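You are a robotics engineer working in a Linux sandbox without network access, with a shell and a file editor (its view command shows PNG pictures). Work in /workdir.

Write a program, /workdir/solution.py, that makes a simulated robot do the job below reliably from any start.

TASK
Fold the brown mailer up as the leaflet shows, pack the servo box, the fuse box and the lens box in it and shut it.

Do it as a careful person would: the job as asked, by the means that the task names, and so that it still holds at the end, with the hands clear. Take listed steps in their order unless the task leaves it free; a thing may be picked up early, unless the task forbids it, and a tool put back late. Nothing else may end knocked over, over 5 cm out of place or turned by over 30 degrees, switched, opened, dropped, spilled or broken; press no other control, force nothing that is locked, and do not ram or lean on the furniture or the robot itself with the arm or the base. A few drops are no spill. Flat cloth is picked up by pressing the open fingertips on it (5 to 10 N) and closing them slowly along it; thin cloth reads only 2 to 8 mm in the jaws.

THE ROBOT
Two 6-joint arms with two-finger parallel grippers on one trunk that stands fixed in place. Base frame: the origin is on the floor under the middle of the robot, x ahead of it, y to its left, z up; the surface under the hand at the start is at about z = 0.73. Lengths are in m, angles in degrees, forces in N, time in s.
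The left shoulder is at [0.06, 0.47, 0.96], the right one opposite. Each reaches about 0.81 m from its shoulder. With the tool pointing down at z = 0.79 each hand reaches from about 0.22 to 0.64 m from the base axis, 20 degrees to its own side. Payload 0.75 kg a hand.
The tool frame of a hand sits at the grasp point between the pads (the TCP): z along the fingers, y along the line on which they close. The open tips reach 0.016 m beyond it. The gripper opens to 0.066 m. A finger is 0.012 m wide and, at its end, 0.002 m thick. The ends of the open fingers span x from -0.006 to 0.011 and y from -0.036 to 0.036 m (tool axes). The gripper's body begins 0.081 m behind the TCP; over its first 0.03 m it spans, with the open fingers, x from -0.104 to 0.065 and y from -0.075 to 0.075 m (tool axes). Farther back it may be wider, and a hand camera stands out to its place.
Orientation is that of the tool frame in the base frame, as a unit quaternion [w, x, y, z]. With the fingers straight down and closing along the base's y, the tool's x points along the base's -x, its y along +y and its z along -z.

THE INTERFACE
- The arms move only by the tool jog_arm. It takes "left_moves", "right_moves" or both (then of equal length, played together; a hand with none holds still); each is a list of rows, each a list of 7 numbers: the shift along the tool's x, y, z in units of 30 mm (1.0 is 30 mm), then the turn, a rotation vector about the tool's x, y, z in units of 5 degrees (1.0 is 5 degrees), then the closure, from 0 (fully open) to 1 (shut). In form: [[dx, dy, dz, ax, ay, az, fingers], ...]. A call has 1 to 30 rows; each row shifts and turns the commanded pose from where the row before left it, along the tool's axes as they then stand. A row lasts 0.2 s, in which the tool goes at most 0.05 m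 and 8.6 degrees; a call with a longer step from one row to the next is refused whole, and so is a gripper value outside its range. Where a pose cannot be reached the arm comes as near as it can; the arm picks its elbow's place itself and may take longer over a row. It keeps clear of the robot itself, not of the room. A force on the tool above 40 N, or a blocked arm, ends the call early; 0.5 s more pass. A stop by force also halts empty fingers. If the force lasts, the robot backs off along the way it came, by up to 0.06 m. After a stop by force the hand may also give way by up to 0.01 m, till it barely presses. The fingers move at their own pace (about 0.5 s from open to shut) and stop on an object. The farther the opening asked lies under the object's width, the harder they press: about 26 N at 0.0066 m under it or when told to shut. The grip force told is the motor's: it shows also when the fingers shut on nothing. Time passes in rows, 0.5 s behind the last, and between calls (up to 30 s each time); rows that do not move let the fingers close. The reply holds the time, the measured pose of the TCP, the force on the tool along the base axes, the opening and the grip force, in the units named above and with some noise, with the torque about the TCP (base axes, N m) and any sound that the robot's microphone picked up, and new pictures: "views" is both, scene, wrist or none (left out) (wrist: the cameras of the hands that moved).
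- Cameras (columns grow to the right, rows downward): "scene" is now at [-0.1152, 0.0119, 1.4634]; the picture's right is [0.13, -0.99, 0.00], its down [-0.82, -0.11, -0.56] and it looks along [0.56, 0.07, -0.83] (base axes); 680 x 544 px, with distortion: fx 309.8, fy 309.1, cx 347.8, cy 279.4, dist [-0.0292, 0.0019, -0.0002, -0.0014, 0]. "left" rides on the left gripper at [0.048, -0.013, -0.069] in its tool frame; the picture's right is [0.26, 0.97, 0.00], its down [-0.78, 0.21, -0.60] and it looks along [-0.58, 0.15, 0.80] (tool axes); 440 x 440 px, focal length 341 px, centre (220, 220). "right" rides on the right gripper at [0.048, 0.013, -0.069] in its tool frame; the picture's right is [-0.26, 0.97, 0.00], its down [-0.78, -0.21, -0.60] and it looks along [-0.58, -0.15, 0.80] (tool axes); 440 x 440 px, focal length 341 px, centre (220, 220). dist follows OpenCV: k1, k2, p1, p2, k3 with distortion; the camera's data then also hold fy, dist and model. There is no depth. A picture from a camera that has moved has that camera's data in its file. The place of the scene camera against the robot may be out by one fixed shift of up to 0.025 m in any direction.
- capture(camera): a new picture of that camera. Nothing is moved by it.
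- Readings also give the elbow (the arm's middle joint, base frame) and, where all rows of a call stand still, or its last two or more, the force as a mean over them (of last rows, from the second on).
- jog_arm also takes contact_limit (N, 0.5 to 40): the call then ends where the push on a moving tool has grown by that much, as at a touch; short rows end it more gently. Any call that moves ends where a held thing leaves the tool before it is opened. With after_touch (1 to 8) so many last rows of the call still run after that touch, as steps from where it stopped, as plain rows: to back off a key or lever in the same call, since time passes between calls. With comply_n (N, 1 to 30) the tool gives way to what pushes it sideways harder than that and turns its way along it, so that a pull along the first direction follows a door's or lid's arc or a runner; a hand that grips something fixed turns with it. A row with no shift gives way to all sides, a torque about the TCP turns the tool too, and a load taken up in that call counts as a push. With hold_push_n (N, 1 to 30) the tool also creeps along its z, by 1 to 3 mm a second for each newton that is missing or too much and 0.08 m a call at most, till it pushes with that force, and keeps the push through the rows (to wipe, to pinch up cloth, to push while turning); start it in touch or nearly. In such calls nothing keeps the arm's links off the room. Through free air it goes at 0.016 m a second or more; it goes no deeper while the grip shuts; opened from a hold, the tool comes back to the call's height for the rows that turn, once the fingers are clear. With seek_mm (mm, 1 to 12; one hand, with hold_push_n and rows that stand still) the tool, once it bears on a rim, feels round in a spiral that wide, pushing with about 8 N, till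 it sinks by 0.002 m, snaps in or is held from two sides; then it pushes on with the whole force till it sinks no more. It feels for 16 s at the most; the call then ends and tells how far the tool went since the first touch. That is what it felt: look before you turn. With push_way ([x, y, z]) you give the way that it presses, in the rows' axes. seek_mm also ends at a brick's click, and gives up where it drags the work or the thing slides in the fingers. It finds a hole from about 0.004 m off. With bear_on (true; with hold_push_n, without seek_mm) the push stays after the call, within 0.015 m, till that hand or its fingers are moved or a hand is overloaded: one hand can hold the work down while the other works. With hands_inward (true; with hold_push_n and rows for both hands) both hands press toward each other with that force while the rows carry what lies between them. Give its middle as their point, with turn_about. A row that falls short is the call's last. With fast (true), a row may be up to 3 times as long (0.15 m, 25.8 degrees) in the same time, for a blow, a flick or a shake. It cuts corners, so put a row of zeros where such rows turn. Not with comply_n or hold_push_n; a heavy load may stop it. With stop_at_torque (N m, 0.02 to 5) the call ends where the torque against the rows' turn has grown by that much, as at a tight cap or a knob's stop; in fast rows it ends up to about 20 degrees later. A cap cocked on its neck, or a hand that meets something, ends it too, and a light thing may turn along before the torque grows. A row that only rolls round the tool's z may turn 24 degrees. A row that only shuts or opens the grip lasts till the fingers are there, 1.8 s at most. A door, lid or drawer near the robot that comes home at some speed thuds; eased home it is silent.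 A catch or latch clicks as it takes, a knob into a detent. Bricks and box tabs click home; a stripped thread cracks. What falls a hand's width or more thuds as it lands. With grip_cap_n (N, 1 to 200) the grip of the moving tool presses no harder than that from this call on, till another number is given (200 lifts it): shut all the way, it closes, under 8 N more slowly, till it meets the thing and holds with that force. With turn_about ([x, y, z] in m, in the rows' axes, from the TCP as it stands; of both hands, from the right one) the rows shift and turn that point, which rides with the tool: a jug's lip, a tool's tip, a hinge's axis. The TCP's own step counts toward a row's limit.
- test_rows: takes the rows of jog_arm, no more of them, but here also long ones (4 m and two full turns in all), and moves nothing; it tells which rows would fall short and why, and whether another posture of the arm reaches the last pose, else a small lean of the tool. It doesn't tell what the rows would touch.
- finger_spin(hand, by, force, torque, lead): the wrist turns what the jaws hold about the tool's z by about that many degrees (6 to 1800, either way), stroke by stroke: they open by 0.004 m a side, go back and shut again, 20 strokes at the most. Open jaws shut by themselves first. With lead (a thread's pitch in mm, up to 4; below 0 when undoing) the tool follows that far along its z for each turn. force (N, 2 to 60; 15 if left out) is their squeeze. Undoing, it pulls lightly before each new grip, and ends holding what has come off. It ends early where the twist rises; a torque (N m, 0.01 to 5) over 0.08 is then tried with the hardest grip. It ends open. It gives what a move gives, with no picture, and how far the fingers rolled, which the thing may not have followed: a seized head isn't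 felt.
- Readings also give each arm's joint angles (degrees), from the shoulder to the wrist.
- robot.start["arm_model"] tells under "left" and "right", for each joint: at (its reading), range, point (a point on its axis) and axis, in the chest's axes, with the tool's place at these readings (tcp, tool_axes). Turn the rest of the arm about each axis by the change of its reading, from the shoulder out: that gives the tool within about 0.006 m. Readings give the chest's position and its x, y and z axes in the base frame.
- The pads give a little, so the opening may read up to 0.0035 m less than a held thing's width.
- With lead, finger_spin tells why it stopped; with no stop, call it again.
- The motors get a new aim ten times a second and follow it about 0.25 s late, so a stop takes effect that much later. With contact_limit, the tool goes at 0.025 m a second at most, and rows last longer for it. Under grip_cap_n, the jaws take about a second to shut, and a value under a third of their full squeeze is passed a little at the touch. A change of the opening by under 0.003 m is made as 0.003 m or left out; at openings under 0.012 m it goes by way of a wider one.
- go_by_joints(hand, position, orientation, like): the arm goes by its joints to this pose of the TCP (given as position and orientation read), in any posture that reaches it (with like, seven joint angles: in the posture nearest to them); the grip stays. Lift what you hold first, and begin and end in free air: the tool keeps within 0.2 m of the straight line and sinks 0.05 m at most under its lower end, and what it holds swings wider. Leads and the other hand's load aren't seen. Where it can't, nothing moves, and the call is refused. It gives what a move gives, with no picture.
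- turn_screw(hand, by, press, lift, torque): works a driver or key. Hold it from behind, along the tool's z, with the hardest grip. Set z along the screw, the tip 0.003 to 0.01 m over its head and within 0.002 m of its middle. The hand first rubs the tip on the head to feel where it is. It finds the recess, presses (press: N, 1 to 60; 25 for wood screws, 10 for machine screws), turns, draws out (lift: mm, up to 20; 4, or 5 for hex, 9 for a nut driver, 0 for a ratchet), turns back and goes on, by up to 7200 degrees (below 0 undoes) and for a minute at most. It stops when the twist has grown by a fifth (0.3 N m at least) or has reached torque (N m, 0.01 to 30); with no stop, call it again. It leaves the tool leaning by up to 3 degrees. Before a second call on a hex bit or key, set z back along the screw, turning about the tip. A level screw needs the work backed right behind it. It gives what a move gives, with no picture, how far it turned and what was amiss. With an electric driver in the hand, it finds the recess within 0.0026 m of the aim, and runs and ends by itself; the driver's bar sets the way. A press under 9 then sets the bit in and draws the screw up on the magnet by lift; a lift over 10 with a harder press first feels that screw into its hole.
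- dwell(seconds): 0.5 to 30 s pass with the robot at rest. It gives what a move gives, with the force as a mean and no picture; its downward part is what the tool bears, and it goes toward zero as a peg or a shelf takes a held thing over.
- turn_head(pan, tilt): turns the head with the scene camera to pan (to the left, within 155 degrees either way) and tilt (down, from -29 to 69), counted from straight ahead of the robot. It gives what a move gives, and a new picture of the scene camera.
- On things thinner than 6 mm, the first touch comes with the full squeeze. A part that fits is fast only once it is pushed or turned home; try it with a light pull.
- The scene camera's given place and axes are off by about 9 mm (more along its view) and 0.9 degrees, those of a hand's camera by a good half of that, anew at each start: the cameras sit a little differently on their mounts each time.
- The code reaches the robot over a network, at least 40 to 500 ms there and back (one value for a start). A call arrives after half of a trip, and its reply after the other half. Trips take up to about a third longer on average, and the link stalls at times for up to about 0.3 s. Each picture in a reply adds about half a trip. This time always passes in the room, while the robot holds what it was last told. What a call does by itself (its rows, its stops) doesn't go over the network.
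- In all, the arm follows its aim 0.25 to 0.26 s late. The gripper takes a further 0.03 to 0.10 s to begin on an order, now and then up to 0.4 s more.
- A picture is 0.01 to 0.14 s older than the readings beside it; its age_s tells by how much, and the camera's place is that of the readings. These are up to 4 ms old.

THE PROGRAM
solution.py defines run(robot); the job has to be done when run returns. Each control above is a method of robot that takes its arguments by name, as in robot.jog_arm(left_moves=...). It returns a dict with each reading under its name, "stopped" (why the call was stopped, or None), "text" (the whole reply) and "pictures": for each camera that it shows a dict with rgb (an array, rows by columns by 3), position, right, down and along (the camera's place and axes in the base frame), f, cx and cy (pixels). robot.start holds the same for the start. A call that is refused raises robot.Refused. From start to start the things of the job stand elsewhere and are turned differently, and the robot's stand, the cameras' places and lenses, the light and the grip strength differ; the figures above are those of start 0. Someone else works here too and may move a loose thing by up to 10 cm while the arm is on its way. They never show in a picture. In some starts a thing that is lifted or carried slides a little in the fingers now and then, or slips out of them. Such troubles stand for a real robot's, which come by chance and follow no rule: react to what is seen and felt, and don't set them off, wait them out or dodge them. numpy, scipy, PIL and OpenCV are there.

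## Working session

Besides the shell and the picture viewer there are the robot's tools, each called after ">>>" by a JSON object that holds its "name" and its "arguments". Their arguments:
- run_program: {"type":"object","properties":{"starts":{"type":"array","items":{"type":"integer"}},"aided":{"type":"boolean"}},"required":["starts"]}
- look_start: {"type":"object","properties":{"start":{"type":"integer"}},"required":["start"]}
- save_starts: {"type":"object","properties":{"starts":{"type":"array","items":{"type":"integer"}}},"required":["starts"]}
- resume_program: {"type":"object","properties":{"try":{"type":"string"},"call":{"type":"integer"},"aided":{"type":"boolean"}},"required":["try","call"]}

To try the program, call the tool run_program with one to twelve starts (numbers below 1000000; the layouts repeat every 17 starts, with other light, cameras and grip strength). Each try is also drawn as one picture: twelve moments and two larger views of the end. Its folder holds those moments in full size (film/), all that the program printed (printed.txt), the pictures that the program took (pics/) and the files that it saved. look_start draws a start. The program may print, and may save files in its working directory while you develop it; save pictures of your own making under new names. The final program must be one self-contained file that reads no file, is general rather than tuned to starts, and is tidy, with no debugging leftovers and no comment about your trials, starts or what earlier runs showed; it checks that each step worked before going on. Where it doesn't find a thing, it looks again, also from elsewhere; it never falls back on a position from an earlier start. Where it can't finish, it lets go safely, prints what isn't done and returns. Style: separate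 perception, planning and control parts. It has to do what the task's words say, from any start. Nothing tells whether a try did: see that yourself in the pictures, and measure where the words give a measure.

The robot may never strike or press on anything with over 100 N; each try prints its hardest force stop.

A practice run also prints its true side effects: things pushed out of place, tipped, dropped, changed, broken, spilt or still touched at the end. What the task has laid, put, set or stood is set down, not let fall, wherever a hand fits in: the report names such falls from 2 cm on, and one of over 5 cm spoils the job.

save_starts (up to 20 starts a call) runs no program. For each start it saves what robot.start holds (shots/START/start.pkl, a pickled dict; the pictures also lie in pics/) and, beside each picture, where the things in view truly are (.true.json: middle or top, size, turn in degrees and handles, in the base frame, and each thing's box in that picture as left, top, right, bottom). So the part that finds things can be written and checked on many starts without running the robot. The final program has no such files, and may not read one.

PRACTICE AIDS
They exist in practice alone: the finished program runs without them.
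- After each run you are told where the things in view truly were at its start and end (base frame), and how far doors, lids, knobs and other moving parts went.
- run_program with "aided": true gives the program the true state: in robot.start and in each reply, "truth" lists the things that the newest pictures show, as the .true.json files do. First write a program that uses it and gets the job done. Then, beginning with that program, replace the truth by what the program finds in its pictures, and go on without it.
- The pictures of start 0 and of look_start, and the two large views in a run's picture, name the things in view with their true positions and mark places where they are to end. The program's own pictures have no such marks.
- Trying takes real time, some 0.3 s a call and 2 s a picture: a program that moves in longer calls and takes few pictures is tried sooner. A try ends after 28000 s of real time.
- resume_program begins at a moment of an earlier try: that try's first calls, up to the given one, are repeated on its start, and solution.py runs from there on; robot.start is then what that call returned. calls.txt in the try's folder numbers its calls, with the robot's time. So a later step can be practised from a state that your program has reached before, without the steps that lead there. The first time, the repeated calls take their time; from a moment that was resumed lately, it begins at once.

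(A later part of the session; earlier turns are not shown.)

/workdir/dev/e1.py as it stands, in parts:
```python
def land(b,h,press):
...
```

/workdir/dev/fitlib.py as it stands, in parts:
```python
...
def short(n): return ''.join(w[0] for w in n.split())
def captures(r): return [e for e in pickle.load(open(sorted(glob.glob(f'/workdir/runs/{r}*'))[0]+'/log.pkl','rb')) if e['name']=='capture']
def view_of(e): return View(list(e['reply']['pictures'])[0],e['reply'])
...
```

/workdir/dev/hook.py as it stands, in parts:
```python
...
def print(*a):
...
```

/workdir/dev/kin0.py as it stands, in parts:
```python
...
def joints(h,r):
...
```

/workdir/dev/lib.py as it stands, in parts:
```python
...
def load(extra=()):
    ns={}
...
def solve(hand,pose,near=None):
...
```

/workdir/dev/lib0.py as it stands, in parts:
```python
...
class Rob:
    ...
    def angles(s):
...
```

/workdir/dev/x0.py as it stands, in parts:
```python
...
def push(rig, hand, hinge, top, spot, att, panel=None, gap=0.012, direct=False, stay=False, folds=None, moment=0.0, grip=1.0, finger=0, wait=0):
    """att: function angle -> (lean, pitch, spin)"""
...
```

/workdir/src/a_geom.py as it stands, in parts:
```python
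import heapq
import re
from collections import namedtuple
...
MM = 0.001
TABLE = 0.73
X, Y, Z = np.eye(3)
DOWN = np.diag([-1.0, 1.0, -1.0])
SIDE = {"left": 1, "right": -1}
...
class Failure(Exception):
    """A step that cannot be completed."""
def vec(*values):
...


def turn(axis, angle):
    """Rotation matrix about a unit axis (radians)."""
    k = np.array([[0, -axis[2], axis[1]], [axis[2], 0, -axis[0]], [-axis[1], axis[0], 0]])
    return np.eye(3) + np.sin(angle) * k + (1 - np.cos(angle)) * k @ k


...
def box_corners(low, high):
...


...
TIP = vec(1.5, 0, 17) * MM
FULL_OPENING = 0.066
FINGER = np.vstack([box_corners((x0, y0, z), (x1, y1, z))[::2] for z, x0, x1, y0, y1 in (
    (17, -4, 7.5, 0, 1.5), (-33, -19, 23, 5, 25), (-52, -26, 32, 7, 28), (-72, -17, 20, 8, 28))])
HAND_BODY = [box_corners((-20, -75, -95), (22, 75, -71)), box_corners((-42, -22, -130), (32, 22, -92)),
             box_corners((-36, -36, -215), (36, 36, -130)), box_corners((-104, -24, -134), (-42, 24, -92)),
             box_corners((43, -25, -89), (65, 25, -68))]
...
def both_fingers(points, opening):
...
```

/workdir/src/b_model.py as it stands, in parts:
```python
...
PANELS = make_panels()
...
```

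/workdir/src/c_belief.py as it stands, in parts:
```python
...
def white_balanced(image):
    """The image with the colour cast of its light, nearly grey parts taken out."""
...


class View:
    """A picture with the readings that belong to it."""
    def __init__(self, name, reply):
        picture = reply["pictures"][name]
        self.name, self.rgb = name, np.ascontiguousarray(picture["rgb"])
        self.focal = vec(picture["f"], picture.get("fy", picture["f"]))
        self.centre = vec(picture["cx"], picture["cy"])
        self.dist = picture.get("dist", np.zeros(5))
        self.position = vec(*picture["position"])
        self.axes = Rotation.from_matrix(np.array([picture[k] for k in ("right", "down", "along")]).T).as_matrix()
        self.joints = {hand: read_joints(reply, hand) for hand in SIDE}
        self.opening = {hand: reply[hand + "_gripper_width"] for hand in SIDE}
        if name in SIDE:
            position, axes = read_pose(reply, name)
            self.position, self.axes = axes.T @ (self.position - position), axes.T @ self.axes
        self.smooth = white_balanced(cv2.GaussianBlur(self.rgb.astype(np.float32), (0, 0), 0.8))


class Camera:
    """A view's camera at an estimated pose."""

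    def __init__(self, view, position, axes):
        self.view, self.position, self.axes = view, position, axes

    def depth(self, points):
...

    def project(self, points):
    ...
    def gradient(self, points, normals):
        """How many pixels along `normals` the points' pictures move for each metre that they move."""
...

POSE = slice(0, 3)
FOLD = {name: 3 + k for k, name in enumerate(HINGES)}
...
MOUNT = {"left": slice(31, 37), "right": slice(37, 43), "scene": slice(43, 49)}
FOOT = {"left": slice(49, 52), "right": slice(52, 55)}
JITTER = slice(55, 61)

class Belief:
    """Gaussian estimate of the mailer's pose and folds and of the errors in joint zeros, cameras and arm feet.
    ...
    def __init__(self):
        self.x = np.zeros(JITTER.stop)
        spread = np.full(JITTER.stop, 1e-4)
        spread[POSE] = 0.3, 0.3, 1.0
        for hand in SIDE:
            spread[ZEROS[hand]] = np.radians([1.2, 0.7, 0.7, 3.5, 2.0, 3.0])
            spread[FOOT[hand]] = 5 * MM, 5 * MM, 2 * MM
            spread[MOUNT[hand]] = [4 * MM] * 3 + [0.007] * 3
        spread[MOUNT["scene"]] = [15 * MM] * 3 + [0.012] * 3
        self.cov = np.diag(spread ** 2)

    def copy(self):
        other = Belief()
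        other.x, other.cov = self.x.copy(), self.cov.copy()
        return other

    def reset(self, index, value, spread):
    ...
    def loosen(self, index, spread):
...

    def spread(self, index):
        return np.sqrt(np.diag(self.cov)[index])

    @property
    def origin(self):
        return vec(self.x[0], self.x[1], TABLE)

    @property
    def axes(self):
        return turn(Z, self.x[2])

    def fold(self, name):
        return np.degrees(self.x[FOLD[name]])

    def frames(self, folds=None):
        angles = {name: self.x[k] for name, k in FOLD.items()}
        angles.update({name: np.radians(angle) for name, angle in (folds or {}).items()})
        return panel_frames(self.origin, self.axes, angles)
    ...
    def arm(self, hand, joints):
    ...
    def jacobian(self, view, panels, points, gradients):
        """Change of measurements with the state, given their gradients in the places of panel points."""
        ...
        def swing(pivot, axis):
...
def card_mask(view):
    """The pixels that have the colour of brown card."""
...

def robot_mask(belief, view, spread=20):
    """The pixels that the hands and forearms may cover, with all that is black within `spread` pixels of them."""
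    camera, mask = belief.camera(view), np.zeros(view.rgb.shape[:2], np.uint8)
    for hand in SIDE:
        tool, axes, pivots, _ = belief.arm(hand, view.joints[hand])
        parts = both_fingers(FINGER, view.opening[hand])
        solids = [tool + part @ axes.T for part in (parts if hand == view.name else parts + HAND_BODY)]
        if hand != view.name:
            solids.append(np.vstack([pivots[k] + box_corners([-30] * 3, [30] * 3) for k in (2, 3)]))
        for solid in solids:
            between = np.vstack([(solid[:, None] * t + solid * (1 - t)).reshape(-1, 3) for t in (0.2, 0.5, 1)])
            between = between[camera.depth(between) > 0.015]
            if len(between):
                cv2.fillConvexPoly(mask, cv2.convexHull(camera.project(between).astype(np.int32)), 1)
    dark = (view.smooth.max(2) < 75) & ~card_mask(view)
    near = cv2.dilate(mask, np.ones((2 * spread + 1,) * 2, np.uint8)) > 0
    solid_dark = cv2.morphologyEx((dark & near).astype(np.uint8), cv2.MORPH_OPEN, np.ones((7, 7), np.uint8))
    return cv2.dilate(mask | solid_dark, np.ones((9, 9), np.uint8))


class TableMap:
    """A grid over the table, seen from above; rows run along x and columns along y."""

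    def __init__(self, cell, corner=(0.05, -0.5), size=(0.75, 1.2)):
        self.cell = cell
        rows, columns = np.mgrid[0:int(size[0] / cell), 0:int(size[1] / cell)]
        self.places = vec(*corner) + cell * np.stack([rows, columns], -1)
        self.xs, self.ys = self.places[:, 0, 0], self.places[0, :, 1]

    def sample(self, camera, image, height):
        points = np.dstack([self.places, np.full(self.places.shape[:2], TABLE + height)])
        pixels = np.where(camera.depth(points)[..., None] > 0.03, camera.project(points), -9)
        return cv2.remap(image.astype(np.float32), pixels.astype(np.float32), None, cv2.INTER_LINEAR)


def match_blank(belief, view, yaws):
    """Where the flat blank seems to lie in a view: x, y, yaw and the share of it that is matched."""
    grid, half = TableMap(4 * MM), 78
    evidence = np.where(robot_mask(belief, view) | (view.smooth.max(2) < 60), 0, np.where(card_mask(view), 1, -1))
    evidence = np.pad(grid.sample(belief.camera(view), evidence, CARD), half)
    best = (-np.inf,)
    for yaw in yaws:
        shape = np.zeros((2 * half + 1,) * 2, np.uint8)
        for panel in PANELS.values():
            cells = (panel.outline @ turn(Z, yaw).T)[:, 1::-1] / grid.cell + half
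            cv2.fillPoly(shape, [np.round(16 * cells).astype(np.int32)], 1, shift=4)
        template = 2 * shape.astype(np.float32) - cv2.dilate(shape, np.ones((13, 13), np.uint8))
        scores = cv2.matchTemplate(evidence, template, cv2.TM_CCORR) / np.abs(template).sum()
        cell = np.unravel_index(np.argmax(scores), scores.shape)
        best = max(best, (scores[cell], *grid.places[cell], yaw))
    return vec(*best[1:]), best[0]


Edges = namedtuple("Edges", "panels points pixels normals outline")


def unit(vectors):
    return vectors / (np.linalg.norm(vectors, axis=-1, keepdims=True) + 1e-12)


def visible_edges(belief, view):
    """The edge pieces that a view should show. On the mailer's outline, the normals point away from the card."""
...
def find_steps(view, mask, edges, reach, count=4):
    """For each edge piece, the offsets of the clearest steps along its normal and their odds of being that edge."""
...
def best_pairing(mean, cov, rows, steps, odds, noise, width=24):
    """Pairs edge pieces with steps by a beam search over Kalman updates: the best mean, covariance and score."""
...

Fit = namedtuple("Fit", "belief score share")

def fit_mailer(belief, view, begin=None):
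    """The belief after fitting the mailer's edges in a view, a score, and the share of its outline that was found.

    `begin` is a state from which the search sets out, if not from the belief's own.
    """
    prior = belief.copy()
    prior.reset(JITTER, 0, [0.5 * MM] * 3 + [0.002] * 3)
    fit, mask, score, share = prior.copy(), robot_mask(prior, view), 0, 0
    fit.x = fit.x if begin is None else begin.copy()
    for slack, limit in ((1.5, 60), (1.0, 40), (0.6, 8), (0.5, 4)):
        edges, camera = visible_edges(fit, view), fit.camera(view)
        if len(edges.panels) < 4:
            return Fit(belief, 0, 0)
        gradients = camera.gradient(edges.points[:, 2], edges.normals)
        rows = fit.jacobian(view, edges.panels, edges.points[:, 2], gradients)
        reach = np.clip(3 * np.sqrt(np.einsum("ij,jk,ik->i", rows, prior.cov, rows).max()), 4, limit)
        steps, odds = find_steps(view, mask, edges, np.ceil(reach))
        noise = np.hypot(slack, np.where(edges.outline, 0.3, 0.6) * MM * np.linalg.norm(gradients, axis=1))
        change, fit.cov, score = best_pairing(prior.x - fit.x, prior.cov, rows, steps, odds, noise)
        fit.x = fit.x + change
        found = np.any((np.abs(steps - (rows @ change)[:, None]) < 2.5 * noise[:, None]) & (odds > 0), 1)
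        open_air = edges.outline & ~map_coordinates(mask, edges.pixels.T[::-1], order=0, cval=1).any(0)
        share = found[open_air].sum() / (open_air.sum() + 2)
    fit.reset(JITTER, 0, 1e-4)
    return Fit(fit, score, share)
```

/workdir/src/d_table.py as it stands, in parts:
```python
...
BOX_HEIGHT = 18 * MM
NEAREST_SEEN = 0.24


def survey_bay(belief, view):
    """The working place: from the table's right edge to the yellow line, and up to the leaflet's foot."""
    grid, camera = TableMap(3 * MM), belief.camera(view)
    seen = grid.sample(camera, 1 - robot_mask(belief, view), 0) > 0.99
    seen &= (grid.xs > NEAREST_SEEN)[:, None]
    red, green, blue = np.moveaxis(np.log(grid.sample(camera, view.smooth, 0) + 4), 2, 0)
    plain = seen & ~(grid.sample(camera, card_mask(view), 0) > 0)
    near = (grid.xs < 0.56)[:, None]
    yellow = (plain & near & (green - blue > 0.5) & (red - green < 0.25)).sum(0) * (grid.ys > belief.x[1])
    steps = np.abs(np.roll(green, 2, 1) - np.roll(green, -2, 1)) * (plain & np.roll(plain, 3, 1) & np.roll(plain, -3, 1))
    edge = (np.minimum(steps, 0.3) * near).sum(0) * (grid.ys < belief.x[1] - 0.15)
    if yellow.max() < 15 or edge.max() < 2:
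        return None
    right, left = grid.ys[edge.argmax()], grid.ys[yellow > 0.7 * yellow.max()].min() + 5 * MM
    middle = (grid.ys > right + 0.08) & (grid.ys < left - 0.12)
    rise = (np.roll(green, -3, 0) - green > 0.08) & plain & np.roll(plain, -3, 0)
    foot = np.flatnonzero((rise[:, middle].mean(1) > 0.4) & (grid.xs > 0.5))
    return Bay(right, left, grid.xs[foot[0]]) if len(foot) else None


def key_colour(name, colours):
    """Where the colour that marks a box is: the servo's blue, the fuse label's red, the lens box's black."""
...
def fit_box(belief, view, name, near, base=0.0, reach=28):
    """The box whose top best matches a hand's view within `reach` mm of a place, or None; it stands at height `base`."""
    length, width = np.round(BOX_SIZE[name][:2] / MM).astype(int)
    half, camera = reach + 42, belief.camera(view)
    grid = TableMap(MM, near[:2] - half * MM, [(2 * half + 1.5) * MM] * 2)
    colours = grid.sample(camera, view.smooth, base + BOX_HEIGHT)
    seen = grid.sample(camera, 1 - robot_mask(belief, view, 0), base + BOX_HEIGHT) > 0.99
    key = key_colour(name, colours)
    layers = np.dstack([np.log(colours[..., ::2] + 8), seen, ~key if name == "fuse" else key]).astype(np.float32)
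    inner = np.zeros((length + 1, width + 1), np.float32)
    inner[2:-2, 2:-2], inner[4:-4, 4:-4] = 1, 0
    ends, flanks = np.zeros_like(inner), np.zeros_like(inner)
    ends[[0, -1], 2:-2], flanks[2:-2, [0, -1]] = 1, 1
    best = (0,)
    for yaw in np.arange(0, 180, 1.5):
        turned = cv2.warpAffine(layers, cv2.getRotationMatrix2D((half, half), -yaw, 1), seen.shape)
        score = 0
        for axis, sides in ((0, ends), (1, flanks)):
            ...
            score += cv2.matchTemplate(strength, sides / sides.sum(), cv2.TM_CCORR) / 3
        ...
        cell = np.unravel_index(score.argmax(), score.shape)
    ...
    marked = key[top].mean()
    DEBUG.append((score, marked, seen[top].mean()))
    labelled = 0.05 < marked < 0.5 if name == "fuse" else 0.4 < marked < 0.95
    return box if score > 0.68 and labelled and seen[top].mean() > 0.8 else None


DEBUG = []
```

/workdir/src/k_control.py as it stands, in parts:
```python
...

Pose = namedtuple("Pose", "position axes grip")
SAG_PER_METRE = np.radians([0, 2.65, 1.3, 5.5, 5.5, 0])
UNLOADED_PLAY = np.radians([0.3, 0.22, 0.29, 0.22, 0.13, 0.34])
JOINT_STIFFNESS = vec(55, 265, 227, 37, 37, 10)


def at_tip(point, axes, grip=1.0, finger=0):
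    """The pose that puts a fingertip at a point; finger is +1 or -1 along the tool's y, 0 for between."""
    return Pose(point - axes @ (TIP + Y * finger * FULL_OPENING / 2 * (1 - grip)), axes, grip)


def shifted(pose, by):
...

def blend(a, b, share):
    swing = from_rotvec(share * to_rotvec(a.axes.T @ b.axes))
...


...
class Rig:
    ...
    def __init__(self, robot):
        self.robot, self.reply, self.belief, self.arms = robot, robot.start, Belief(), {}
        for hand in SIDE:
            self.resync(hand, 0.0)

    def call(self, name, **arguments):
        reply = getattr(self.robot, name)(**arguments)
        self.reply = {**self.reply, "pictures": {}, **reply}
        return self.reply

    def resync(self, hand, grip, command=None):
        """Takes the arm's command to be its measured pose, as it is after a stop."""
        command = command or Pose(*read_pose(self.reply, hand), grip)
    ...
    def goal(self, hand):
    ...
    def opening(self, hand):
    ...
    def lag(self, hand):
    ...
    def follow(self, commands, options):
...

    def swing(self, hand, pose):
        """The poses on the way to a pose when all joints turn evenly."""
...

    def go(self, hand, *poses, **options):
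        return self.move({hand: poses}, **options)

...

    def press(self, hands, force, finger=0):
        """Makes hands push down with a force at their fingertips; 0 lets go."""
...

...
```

```bash
cd /workdir; for r in 024 025 028 031 032 033; do echo "## $r"; f=$(ls runs/$r*/solution.py); awk '/^def main/{b=""} {b=b"\n"$0} END{print b}' $f | tail -n +3 | head -7 | cut -c1-260; done; grep -l "skew=14\|, 14)" runs/05*/solution.py runs/04*/solution.py | head; grep -h "skew" runs/05[0-9]*/solution.py | sort | uniq -c | cut -c1-260; ls runs/05[1-9]*/state_H* runs/04*/state_H*; head -3 runs/060*/calls.txt | cut -c1-200; grep -h "^#18[5-9]\|^#19[0-9]\|^#20[0-3]" runs/043*/log.txt | cut -c1-200 | head -14
```

```text
## 024
    drag(rig, 0.28, 0.0); checkpoint(rig, 'A')
    nip(rig, 'left', 'left inner', (0, 216), 1, 0, (40, 40)); retire(rig, 'left'); look(rig)
    nip(rig, 'right', 'right inner', (0, -216), -1, 0, (45,), gap=7); retire(rig, 'right', far=False); look(rig); checkpoint(rig, 'I')
    nip(rig, 'right', 'right wing', (184, -132.4), -1, -28, (33, 33), gap=8, direct=True); retire(rig, 'right', far=False); look(rig); checkpoint(rig, 'W')
## 025
    nip(rig, 'left', 'left inner', (0, 216), 1, 0, (42, 42)); retire(rig, 'left'); look(rig)
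    nip(rig, 'right', 'right inner', (0, -216), -1, 0, (45,), gap=7); retire(rig, 'right', far=False); look(rig); checkpoint(rig, 'I')
    nip(rig, 'right', 'right wing', (184, -132.4), -1, -28, (33, 33), gap=8, direct=True); retire(rig, 'right'); look(rig); checkpoint(rig, 'W')
    raise_back(rig); checkpoint(rig, 'B1')
## 028
    wide_anchor(rig, 'left'); raise_back(rig); checkpoint(rig, 'B1'); b = rig.belief
    push(rig, 'right', 'back', 135, (235, -55), lambda a: (45, 0, 0), 'tuck', direct=True, moment=0.25); checkpoint(rig, 'B2')
## 031
    push(rig, 'right', 'back', 136, (235, -55), lambda a: (45, 0, 0), 'tuck', direct=True, moment=0.22, wait=10); retire(rig, 'left')
    drag1(rig, 0.38, 0.0); checkpoint(rig, 'B')
    nip(rig, 'right', 'front', (-115.7, -45), 1, -25, (40, 40), gap=3.5, stay=True); sync(rig); checkpoint(rig, 'F1')
    curl(rig, 'right', 'front', 59, (-56.5, -45), 1, -25, rig.belief.fold('front')); checkpoint(rig, 'F2')
## 032
    push(rig, 'right', 'back', 136, (235, -55), lambda a: (45, 0, 0), 'tuck', direct=True, moment=0.22, wait=10); retire(rig, 'left')
    drag1(rig, 0.38, 0.0); checkpoint(rig, 'B')
    nip(rig, 'right', 'front', (-115.7, -45), 1, -25, (40, 40), gap=3.5, stay=True); sync(rig); checkpoint(rig, 'F1')
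    curl(rig, 'right', 'front', 59, (-56.5, -45), 1, -25, rig.belief.fold('front')); checkpoint(rig, 'F2')
## 033
    push(rig, 'right', 'back', 136, (235, -55), lambda a: (45, 0, 0), 'tuck', direct=True, moment=0.22, wait=10)
    tow(rig, 'left', 0.38, 0.0); checkpoint(rig, 'B')
    nip(rig, 'right', 'front', (-115.7, -45), 1, -25, (40, 40), gap=3.5, stay=True); sync(rig); checkpoint(rig, 'F1')
    curl(rig, 'right', 'front', 59, (-56.5, -45), 1, -25, rig.belief.fold('front')); checkpoint(rig, 'F2')
runs/050_start4/solution.py
runs/051_start4/solution.py
runs/052_start4/solution.py
runs/053_start4/solution.py
runs/054_start4/solution.py
runs/055_start4/solution.py
runs/056_start4/solution.py
runs/057_start4/solution.py
runs/058_start4/solution.py
runs/059_start4/solution.py
     10     s = SIDE[hand]; axes = b.axes @ attitude(hand, lean, 0, spin) @ rot(vec(0.956, 0, 0.292), -s * skew)
     10 def ear_hold_pose(b, hand, share, lean=55, spin=90, over=10, skew=0):
runs/041_start4/state_H.pkl
runs/042_start4/state_H.pkl
runs/043_start4/state_H.pkl
1 1.2 s go_by_joints
2 2.9 s go_by_joints
3 2.9 s capture
#185 ears l:2,71,76 e-2,-1,1 F-3,4,4 w65.6/0 M390,6,732,6,t0 f=60 lfe=94 lbe=89 li=23 rfe=97 rbe=88 ri=20
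#186 ears l:6,72,64 e1,-1,1 F-4,4,4 w65.6/0 M390,6,732,6,t0 b=61 lfe=94 lbe=89 li=23 rfe=97 rbe=88 ri=20
#187 ears l:8,72,63 e4,1,0 F5,-2,9 w64.8/0 M390,6,732,6,t0 b=61 lfe=94 lbe=86 li=23 rfe=97 rbe=88 ri=20
#188 ears l:6,71,57 e2,-1,2 F-4,4,12 w30.6/0 M390,6,732,6,t0 f=74 b=76 lfe=91 lbe=92 rfe=97 rbe=88 ri=20
#189 ears l:5,71,56 e2,-1,2 F1,-1,17 w29.6/0 M390,6,732,6,t0 f=74 b=77 lfe=90 lbe=92 rfe=97 rbe=88 ri=20
#190 ears M390,6,732,6,t0 f=74 b=77 lfe=90 lbe=92 rfe=97 rbe=88 ri=20 scene
#191 ears r:-10,-220,175 e0,-0,-1 F1,1,-4 w66.0/0 M390,6,731,6,t0 f=74 b=77 l=-1 lfe=90 lbe=92 li=23 rfe=97 rw=5
#203 put M391,8,731,7,t0 f=75 b=77 lfe=91 lbe=94 li=23 rfe=96 rw=5 scenels: cannot access 'runs/05[1-9]*/state_H*': No such file or directory
```

```bash
cd /workdir; for r in 043 050; do grep -h -A1 "^def ear_hold_pose" runs/$r*/solution.py | cut -c1-200; done; for r in 060 065 068; do echo; echo "## $r"; grep -h "^#" runs/$r*/log.txt | sed -E 's/ M[0-9]+,-?[0-9]+,73[0-9],/ M/; s/ e-?[0-9]+,-?[0-9]+,-?[0-9]+//; s/ (lfe|lbe|rfe|rbe|l|rw|lw)=-?[0-9]+//g; s/,t0//' | cut -c1-120 | awk 'NR%2==1' | head -17; done
```

```text
def ear_hold_pose(b, hand, share, lean=52, spin=90, over=14, skew=14):
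    s = SIDE[hand]; axes = b.axes @ attitude(hand, lean, 0, spin) @ rot(vec(0.956, 0, 0.292), -s * skew)
def ear_hold_pose(b, hand, share, lean=55, spin=90, over=10, skew=0):
    s = SIDE[hand]; axes = b.axes @ attitude(hand, lean, 0, spin) @ rot(vec(0.956, 0, 0.292), -s * skew)

## 060
#204 wall r:-6,-260,96 F1,0,2 w34.4/0 M7 f=75 b=77 li=23 ri=18
#206 wall0.5 r:-9,-212,5 F-6,-12,8 w34.6/0 M8 f=75 b=77 li=23 ri=17
#208 wall1.5 r:-6,-178,52 F4,-0,-6 w34.4/0 M8 f=78 b=79 ro=13 rt=8 ri=35
#210 wall2.5 r:0,-107,102 F-3,-6,2 w34.2/0 M8 f=78 b=79 ro=56 rt=10 ri=40
#212 wall3.5 r:6,-99,91 F4,5,-3 w34.2/0 M8 f=78 b=80 ro=70 rt=6 ri=30
#214 wall4.5 r:7,-102,75 F-3,-7,3 w34.2/0 M8 f=78 b=80 ro=72 rt=4 ri=26
#216 wall5.0 l:5,69,49 F-3,1,16 w18.4/0 M8 f=84 b=87 ro=87 rt=4 ri=26
#218 wall5.5 r:8,-87,72 F-6,-12,8 w33.6/0 M10 f=88 b=88 ro=91 rt=16 ri=33
#220 wall6.5 r:8,-80,64 F-3,-4,9 w34.4/0 M10 f=88 b=88 ro=90 rt=77 ri=30
#222 wall7.5 r:10,-80,59 F-5,-4,11 w34.6/1 M10 f=88 b=88 ro=88 rt=98 ri=32
#224 wall8.0 M10 f=88 b=88 ro=88 rt=98 ri=35
#226 wall9.0 r:13,-72,41 F-2,-3,6 w34.8/1 M10 f=88 b=88 ro=89 rt=98 ri=56
#228 wall10.0 r:13,-70,28 F-2,2,9 w29.8/2 M10 f=88 b=88 ro=89 rt=98 ri=62
#230 pinch r:12,-81,22 F-5,-6,6 w8.4/21 M11 f=91 b=90 ro=90 rt=70 ri=110
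#232 open r:11,-73,22 F-1,-2,0 w26.4/0 M11 f=91 b=90 ro=90 rt=70 ri=109
#234 open M11 f=91 b=90 ro=90 rt=70 ri=109

## 065
#229 pinch r:9,-83,21 F-5,-7,5 w19.6/26 M10 f=89 b=88 ro=90 rt=84 ri=81
#231 press14 r:11,-85,22 F6,6,17 w8.4/20 M11 f=91 b=90 ro=90 rt=72 ri=109
#233 press28 r:11,-86,21 F3,3,-3 w8.4/20 M11 f=91 b=90 ro=90 rt=80 ri=100
#235 open r:-14,-90,73 F5,6,-4 w19.6/0 M11 f=91 b=90 ro=90 rt=81 ri=99
#237 open r:0,-88,65 F-0,-2,6 w0.0/26 M11 f=91 b=90 ro=90 rt=81 ri=99
#239 seat r:-0,-89,64 F6,4,26 w0.0/26 M11 f=91 b=90 ro=90 rt=88 ri=92
#241 seat r:1,-88,65 F2,1,-4 w0.0/25 M11 f=91 b=90 ro=90 rt=92 ri=87
#243 clamp r:10,-91,73 F-5,-7,1 w26.0/0 M11 f=91 b=90 ro=90 rt=92 ri=87
#245 clamp r:10,-90,32 F-1,-4,3 w8.4/33 M11 f=91 b=90 ro=90 rt=92 ri=88
#247 clamp r:10,-90,32 F3,2,9 w8.4/33 M11 f=91 b=90 ro=90 rt=92 ri=88
#249 off l:-6,216,179 F5,-2,-2 w17.0/0 M11 f=91 b=90 li=24 ro=90 rt=92 ri=88
#251 wall l:19,233,8 F-3,1,4 w40.0/0 M11 f=91 b=90 li=24 ro=90 rt=92 ri=88
#253 wall0.5 l:19,208,15 F0,0,-6 w40.0/0 M11 f=91 b=90 li=27 ro=90 rt=92 ri=88
#255 wall1.5 l:19,196,16 F-3,3,4 w40.0/0 M11 f=91 b=90 lo=1 lt=3 li=36 ro=90 rt=92 ri=88
#257 wall2.5 l:18,182,25 F-1,1,-5 w40.0/0 M11 f=91 b=90 lo=8 lt=4 li=40 ro=90 rt=92 ri=88
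#259 wall3.5 l:15,159,64 F1,2,-4 w39.8/0 M11,t1 f=90 b=90 lo=25 lt=8 li=51 ro=90 rt=93 ri=88
#261 wall4.5 l:9,107,95 F-3,5,2 w36.8/0 M11 f=91 b=90 lo=61 lt=8 li=51 ro=90 rt=93 ri=88

## 068
#251 wall l:18,234,8 F-3,2,4 w40.0/0 M11 f=91 b=90 li=24 ro=90 rt=92 ri=88
#253 wall0.5 l:20,208,14 F1,-0,-6 w40.0/0 M11 f=91 b=90 li=28 ro=90 rt=92 ri=88
#255 wall1.5 l:19,196,12 F-4,2,4 w40.0/0 M11 f=91 b=90 lo=1 lt=2 li=35 ro=90 rt=92 ri=88
#257 wall2.5 l:18,181,21 F4,0,-6 w40.0/0 M11 f=91 b=90 lo=7 lt=4 li=40 ro=90 rt=92 ri=88
#259 wall3.5 l:14,158,59 F-1,4,-4 w40.0/0 M11,t1 f=90 b=90 lo=28 lt=7 li=46 ro=90 rt=93 ri=88
#261 wall4.5 l:10,106,91 F-4,6,2 w36.8/0 M11 f=91 b=89 lo=66 lt=7 li=47 ro=90 rt=93 ri=88
#263 wall5.5 l:8,95,89 F3,-4,-0 w33.8/0 M11 f=91 b=89 lo=75 lt=6 li=47 ro=90 rt=93 ri=88
#265 wall6.5 l:7,104,74 F-3,6,2 w33.8/0 M11 f=91 b=89 lo=80 lt=3 li=33 ro=90 rt=93 ri=88
#267 wall7.5 l:6,86,72 F-6,10,7 w33.2/0 M11 f=91 b=89 lo=91 lt=15 li=50 ro=90 rt=93 ri=88
#269 wall8.5 l:6,81,66 F-4,5,9 w33.8/0 M11 f=91 b=89 lo=90 lt=58 li=49 ro=90 rt=93 ri=88
#271 wall9.5 l:8,81,60 F-4,4,7 w33.8/0 M11 f=91 b=89 lo=86 lt=81 li=46 ro=90 rt=93 ri=88
#273 wall10.5 l:10,72,50 F-2,4,5 w37.2/0 M11 f=91 b=89 lo=87 lt=82 li=56 ro=90 rt=93 ri=88
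#275 wall11.5 l:11,65,29 F-3,5,3 w37.2/0 M11 f=91 b=89 lo=89 lt=98 li=54 ro=90 rt=93 ri=88
#277 pinch l:9,65,15 F-5,11,6 w28.2/4 M11 f=91 b=89 lo=89 lt=98 li=61 ro=90 rt=93 ri=88
#279 pinch l:11,82,17 F4,-8,-4 w8.4/17 M10 f=91 b=89 lo=90 lt=71 li=110 ro=90 rt=93 ri=88
#281 press28 l:11,82,14 F4,-4,28 w8.4/33 M10 f=91 b=89 lo=90 lt=82 li=99 ro=90 rt=93 ri=88 heard: click, click
#283 open l:10,78,14 F0,-0,1 w20.4/0 M11 f=91 b=89 lo=90 lt=82 li=97 ro=90 rt=93 ri=88
```

```bash
cd /workdir; python3 - <<'E'
import pickle,glob
L=pickle.load(open(glob.glob('runs/068*')[0]+'/log.pkl','rb'))
for e in L:
    if 'click' in e['reply']['text']: print({k:v for k,v in e['reply'].items() if 'left' not in k and 'right' not in k and k not in('text','pictures')})
s=open('src/c_belief.py').read()
# ---- view: allow imagined views
s=s.replace('''        self.smooth = white_balanced(cv2.GaussianBlur(self.rgb.astype(np.float32), (0, 0), 0.8))
''','''        self.smooth = white_balanced(cv2.GaussianBlur(self.rgb.astype(np.float32), (0, 0), 0.8))

    def imagined(self, joints, opening):
        """The geometry of a view that this hand's camera would have with the arms at other joint angles."""
        view = copy.copy(self)
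        view.joints, view.opening = joints, opening
        return view
''')
s=s.replace('''    def spread(self, index):
        return np.sqrt(np.diag(self.cov)[index])
''','''    def spread(self, index):
        return np.sqrt(np.diag(self.cov)[index])

    def expect(self, name, degrees, spread):
        self.reset(FOLD[name], np.radians(degrees), np.radians(spread))

    def doubt(self, name, spread):
        self.loosen(FOLD[name], np.radians(spread))

    def adopt(self, other):
        self.x, self.cov = other.x.copy(), other.cov.copy()

    def end_calibration(self):
        """Holds the robot's errors fixed from now on; what is left of them is put down to the single pictures."""
        self.reset(CALIBRATION, self.x[CALIBRATION], 1e-5)
        self.jitter = 1.6 * self.jitter
''')
s=s.replace('''        self.cov = np.diag(spread ** 2)

    def copy(self):
        other = Belief()
        other.x, other.cov = self.x.copy(), self.cov.copy()
        return other
''','''        self.cov = np.diag(spread ** 2)
        self.jitter = np.repeat([0.5 * MM, 0.002], 3)

    def copy(self):
        return copy.deepcopy(self)
''')
s=s.replace("JITTER = slice(55, 61)","CALIBRATION, JITTER = slice(19, 55), slice(55, 61)")
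s=s.replace("prior.reset(JITTER, 0, [0.5 * MM] * 3 + [0.002] * 3)","prior.reset(JITTER, 0, prior.jitter)")
a=s.index('def robot_mask'); b=s.index('class TableMap')
s=s[:a]+'''def robot_mask(belief, view, spread=20):
    """The pixels that the robot may cover, with all that is black within `spread` pixels of its arms."""
    camera, mask = belief.camera(view), np.zeros(view.rgb.shape[:2], np.uint8)

    def cover(solid):
        between = np.vstack([(solid[:, None] * t + solid * (1 - t)).reshape(-1, 3) for t in (0.2, 0.5, 1)])
        between = between[camera.depth(between) > 0.015]
        if len(between):
            cv2.fillConvexPoly(mask, cv2.convexHull(camera.project(between).astype(np.int32)), 1)

    for hand in SIDE:
        tool, axes, pivots, _ = belief.arm(hand, view.joints[hand])
        for part in both_fingers(FINGER, view.opening[hand]) + ([] if hand == view.name else HAND_BODY):
            cover(tool + part @ axes.T)
        if hand != view.name:
            cover(np.vstack([pivots[k] + box_corners([-30] * 3, [30] * 3) for k in (2, 3)]))
    if spread:
        dark = (view.smooth.max(2) < 75) & ~card_mask(view) & (grown(mask, spread) > 0)
        mask |= cv2.morphologyEx(dark.astype(np.uint8), cv2.MORPH_OPEN, np.ones((7, 7), np.uint8))
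    for y in np.arange(-0.6, 0.6, 0.1):
        cover(np.array([(x, y + dy, PLATE_TOP) for x in (0, PLATE_FRONT) for dy in (0, 0.1)]))
    return grown(mask, 4)


def grown(mask, pixels):
    return cv2.dilate(mask, np.ones((2 * pixels + 1,) * 2, np.uint8))


'''+s[b:]
a=s.index('def match_blank'); b=s.index('Edges = namedtuple')
s=s[:a]+'''def match_mailer(belief, view, yaws):
    """Where on the table the mailer's shape, folded as believed, best covers the card in a view: x, y and yaw."""
    grid, half, camera = TableMap(4 * MM), 90, belief.camera(view)
    evidence = np.where(robot_mask(belief, view) | (view.smooth.max(2) < 45), 0, np.where(card_mask(view), 1, -1))
    evidence = np.pad(grid.sample(camera, evidence, 0), half)
    trial, best = belief.copy(), (-np.inf,)
    for trial.x[2] in yaws:
        shape = np.zeros((2 * half + 1,) * 2, np.uint8)
        for name, (rotation, shift) in trial.frames().items():
            rays = PANELS[name].outline @ rotation.T + shift - camera.position
            cast = camera.position + rays * (TABLE - camera.position[2]) / np.minimum(rays[:, 2:], -0.01)
            cv2.fillPoly(shape, [np.round((cast - trial.origin)[:, 1::-1] / grid.cell + half).astype(np.int32)], 1)
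        scores = cv2.matchTemplate(evidence, 2 * shape.astype(np.float32) - grown(shape, 6), cv2.TM_CCORR)
        cell = np.unravel_index(np.argmax(scores), scores.shape)
        best = max(best, (scores[cell], *grid.places[cell], trial.x[2]))
    return vec(*best[1:])


'''+s[b:]
a=s.index('Fit = namedtuple')
s=s[:a]+'''def edge_model(belief, view, edges):
    """How the edges' places (in pixels along their normals) change with the state, and how true the model is."""
    gradients = belief.camera(view).gradient(edges.points[:, 2], edges.normals)
    error = np.where(edges.outline, 0.3, 0.6) * MM * np.linalg.norm(gradients, axis=1)
    return belief.jacobian(view, edges.panels, edges.points[:, 2], gradients), error


def uncovered(mask, edges):
    return ~map_coordinates(mask, edges.pixels.T[::-1], order=0, cval=1).any(0)


Fit = namedtuple("Fit", "belief score found expected")


def fit_edges(prior, view, mask, begin):
    """Fits the mailer's edges in a view, setting out from the state `begin`.

    Also gives a score, and how many pieces of the outline were found of those expected.
    """
    fit = prior.copy()
    fit.x = begin.copy()
    for slack, limit in ((1.5, 60), (1.0, 40), (0.6, 8), (0.5, 4)):
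        edges = visible_edges(fit, view)
        if len(edges.panels) < 4:
            return Fit(prior, 0, 0, 0)
        rows, error = edge_model(fit, view, edges)
        reach = np.clip(3 * np.sqrt(np.einsum("ij,jk,ik->i", rows, prior.cov, rows).max()), 4, limit)
        steps, odds = find_steps(view, mask, edges, np.ceil(reach))
        noise = np.hypot(slack, error)
        change, fit.cov, score = best_pairing(prior.x - fit.x, prior.cov, rows, steps, odds, noise)
        fit.x = fit.x + change
    found = np.any((np.abs(steps - (rows @ change)[:, None]) < 2.5 * noise[:, None]) & (odds > 0), 1)
    expected = edges.outline & uncovered(mask, edges)
    return Fit(fit, score, found[expected].sum(), expected.sum())


def fit_mailer(belief, view):
    """The best fit of the mailer in a view; folds that are little known are tried from several angles."""
    prior, mask = belief.copy(), robot_mask(belief, view)
    prior.reset(JITTER, 0, prior.jitter)
    best = fit_edges(prior, view, mask, prior.x)
    for index in FOLD.values():
        spread, base = prior.spread(index), best.belief.x
        if spread > np.radians(9):
            for side in (-2, -1, 1, 2) if spread > np.radians(14) else (-1.5, 1.5):
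                begin = base.copy()
                begin[index] = max(0, prior.x[index] + side * spread)
                best = max(best, fit_edges(prior, view, mask, begin), key=lambda fit: fit.score)
    best.belief.reset(JITTER, 0, 1e-4)
    return best


def search_mailer(belief, view):
    """The best fit of the mailer in a view when it may lie anywhere on the table."""
    moved = belief.copy()
    moved.reset(POSE, match_mailer(belief, view, np.radians(np.arange(-180, 180, 4))), (0.02, 0.02, 0.1))
    moved.cov[POSE, POSE] += np.diag(np.square([*2 * belief.spread(MOUNT[view.name])[:2], 0]))
    return fit_mailer(moved, view)


def spreads_after(belief, view):
    """The spreads that the belief would have after a view."""
    edges, cov = visible_edges(belief, view), belief.cov.copy()
    cov[JITTER, JITTER] = np.diag(belief.jitter ** 2)
    rows, error = edge_model(belief, view, edges)
    noise = np.hypot(0.5, error) * np.where(edges.outline, 1.5, 3)
    rows = (rows / noise[:, None])[uncovered(robot_mask(belief, view, 0), edges)]
    return np.sqrt(np.diag(cov - cov @ rows.T @ np.linalg.solve(rows @ cov @ rows.T + np.eye(len(rows)), rows @ cov)))
'''
s=s.replace('''def unit(vectors):
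    return vectors / (np.linalg.norm(vectors, axis=-1, keepdims=True) + 1e-12)


''','')
open('src/c_belief.py','w').write(s)
s=open('src/a_geom.py').read()
s=s.replace("import heapq\n","import copy\nimport heapq\nimport itertools\n")
s=s.replace("def turn(axis",'''def unit(vectors):
    return vectors / (np.linalg.norm(vectors, axis=-1, keepdims=True) + 1e-12)


def turn(axis''')
s=s.replace("TABLE = 0.73\n","TABLE = 0.73\nPLATE_FRONT, PLATE_TOP = 0.18, 0.83  # the plate that carries the arms\n")
open('src/a_geom.py','w').write(s)
s=open('src/d_table.py').read()
s=s.replace("(grid.ys < belief.x[1] - 0.15)","(grid.ys < belief.x[1] - 0.15) * (grid.ys > -0.48)")
s=s.replace("seen &= (grid.xs > NEAREST_SEEN)[:, None]\n    ","").replace("NEAREST_SEEN = 0.24\n","")
s=s.replace("""    key = key_colour(name, colours)
    layers = np.dstack([np.log(colours[..., ::2] + 8), seen, ~key if name == "fuse" else key]).astype(np.float32)""","""    key = key_colour(name, colours)
    white = ~key_colour("lens", colours) & (np.ptp(np.log(colours + 4), axis=2) < 0.2)
    layers = np.dstack([np.log(colours[..., ::2] + 8), seen, white if name == "fuse" else key]).astype(np.float32)""")
s=s.replace("    DEBUG.append((score, marked, seen[top].mean()))\n","").replace("\n\nDEBUG = []\n","")
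s=s.replace("score > 0.68","score > 0.74")
open('src/d_table.py','w').write(s)
s=open('src/k_control.py').read()
a=s.index("    def swing(self"); b=s.index("    def go(self"); s=s[:a]+s[b:]
a=s.index("    def press(self")
s=s[:a]+'''    def land(self, hand, pose, step=0.004, **options):
        """Goes slowly to a nearby pose, making up for how far the hand now is beside its goal."""
        self.go(hand, shifted(pose, -self.lag(hand) * (1, 1, 0)), step=step, **options)

    def back_out(self, hand, distance, **options):
        self.shift(hand, -distance * self.goal(hand).axes[:, 2], **options)

    def exert(self, hand, force, finger=0):
        """Sets the force that a fingertip is to exert in the moves that follow."""
        self.arms[hand].push = np.zeros(3) + force
        self.arms[hand].pusher = TIP + Y * finger * self.opening(hand) / 2

    def press(self, hand, force, finger=0):
        """Makes a hand push down with a force where it stands; 0 lets go."""
        start = self.arms[hand].push
        for share in (0.4, 1.0) if force else (1.0,):
            self.exert(hand, start + share * (-Z * force - start), finger)
            self.go(hand, self.goal(hand))

    def pressing(self, hand):
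        return self.arms[hand].push.any()

    def wait(self, seconds):
        self.call("dwell", seconds=seconds)

    def view(self, camera):
        return View(camera, self.call("capture", camera=camera))
'''
s=s.replace('''        reply = getattr(self.robot, name)(**arguments)
''','''        try:
            reply = getattr(self.robot, name)(**arguments)
        except self.robot.Refused as refusal:
            raise Failure(f"{name} was refused ({refusal})") from refusal
        self.clicks += str(reply.get("heard")).count("click")
''')
s=s.replace("robot, robot.start, Belief(), {}\n","robot, robot.start, Belief(), {}\n        self.clicks = 0\n")
a=s.index('def at_tip'); b=s.index('def blend'); moved=s[a:b]; s=s[:a]+s[b:]
s=s.replace('Pose = namedtuple("Pose", "position axes grip")\n','')
open('src/k_control.py','w').write(s)
s=open('src/a_geom.py').read()
s+='''

Pose = namedtuple("Pose", "position axes grip")


def grip_for(millimetres):
    """The closure that leaves the jaws this far open."""
    return float(np.clip(1 - millimetres * MM / FULL_OPENING, 0, 1))


'''+moved.rstrip()+'\n'
open('src/a_geom.py','w').write(s)
E
git init -q . 2>/dev/null; mv src/m_plan.py src/f_plan.py
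```

```text
{'stopped': None, 'time': 592.0, 'chest position': [-0.0003, -0.0001, 0.96], 'chest axes': [[1.0, 0.0, 0.0004], [0.0, 1.0, 0.0002], [-0.0004, -0.0002, 1.0]], 'head pan, tilt': [-3.5, 52.7], 'taken': '', 'arm_model': {'left': {'at': [31.46, 9.22, 0.0, 94.31, 0.06, 77.75, 31.27], 'range': [[-175.0, 175.0], [-104.0, 70.0], [0.0, 0.0], [2.0, 178.0], [-175.0, 175.0], [-105.0, 126.0], [-175.0, 175.0]], 'point': [[0.06, 0.47, -0.0481], [0.06, 0.47, 0.0], [0.06, 0.47, 0.0], [0.1511, 0.4142, 0.2866], [0.317, 0.3128, 0.2398], [0.3999, 0.262, 0.2164], [0.3979, 0.2632, 0.1117]], 'axis': [[0.0, 0.0, -1.0], [0.5219, 0.853, 0.0], [0.0, 0.0, 0.0], [0.5219, 0.853, 0.0], [-0.8294, 0.5074, 0.2338], [0.5217, 0.8532, -0.001], [0.0194, -0.0107, 0.9998]], 'slides': [False, False, False, False, False, False, False], 'tcp': [0.3961, 0.2642, 0.0167], 'tool_axes': [[-0.9998, 0.0022, 0.0186], [0.0024, 0.9999, 0.0107], [-0.0186, 0.0107, -0.9998]]}, 'right': {'at': [54.43, 28.38, 0.0, 68.2, -0.05, 84.61, 54.17], 'range': [[-175.0, 175.0], [-104.0, 70.0], [0.0, 0.0], [2.0, 178.0], [-175.0, 175.0], [-105.0, 126.0], [-175.0, 175.0]], 'point': [[0.06, -0.47, -0.048], [0.06, -0.47, 0.0], [0.06, -0.47, 0.0], [0.1734, -0.3114, 0.2356], [0.289, -0.1498, 0.2127], [0.3468, -0.069, 0.2013], [0.3456, -0.0708, 0.0965]], 'axis': [[0.0, 0.0, 1.0], [-0.8134, 0.5818, 0.0], [0.0, 0.0, 0.0], [-0.8134, 0.5818, 0.0], [0.5779, 0.808, -0.1146], [-0.8134, 0.5817, -0.0009], [-0.0114, -0.0175, -0.9998]], 'slides': [False, False, False, False, False, False, False], 'tcp': [0.3446, -0.0725, 0.0016], 'tool_axes': [[-0.9999, -0.0037, 0.0107], [-0.0039, 0.9998, -0.0174], [-0.0106, -0.0175, -0.9998]]}}, 'heard': 'click, click'}
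```

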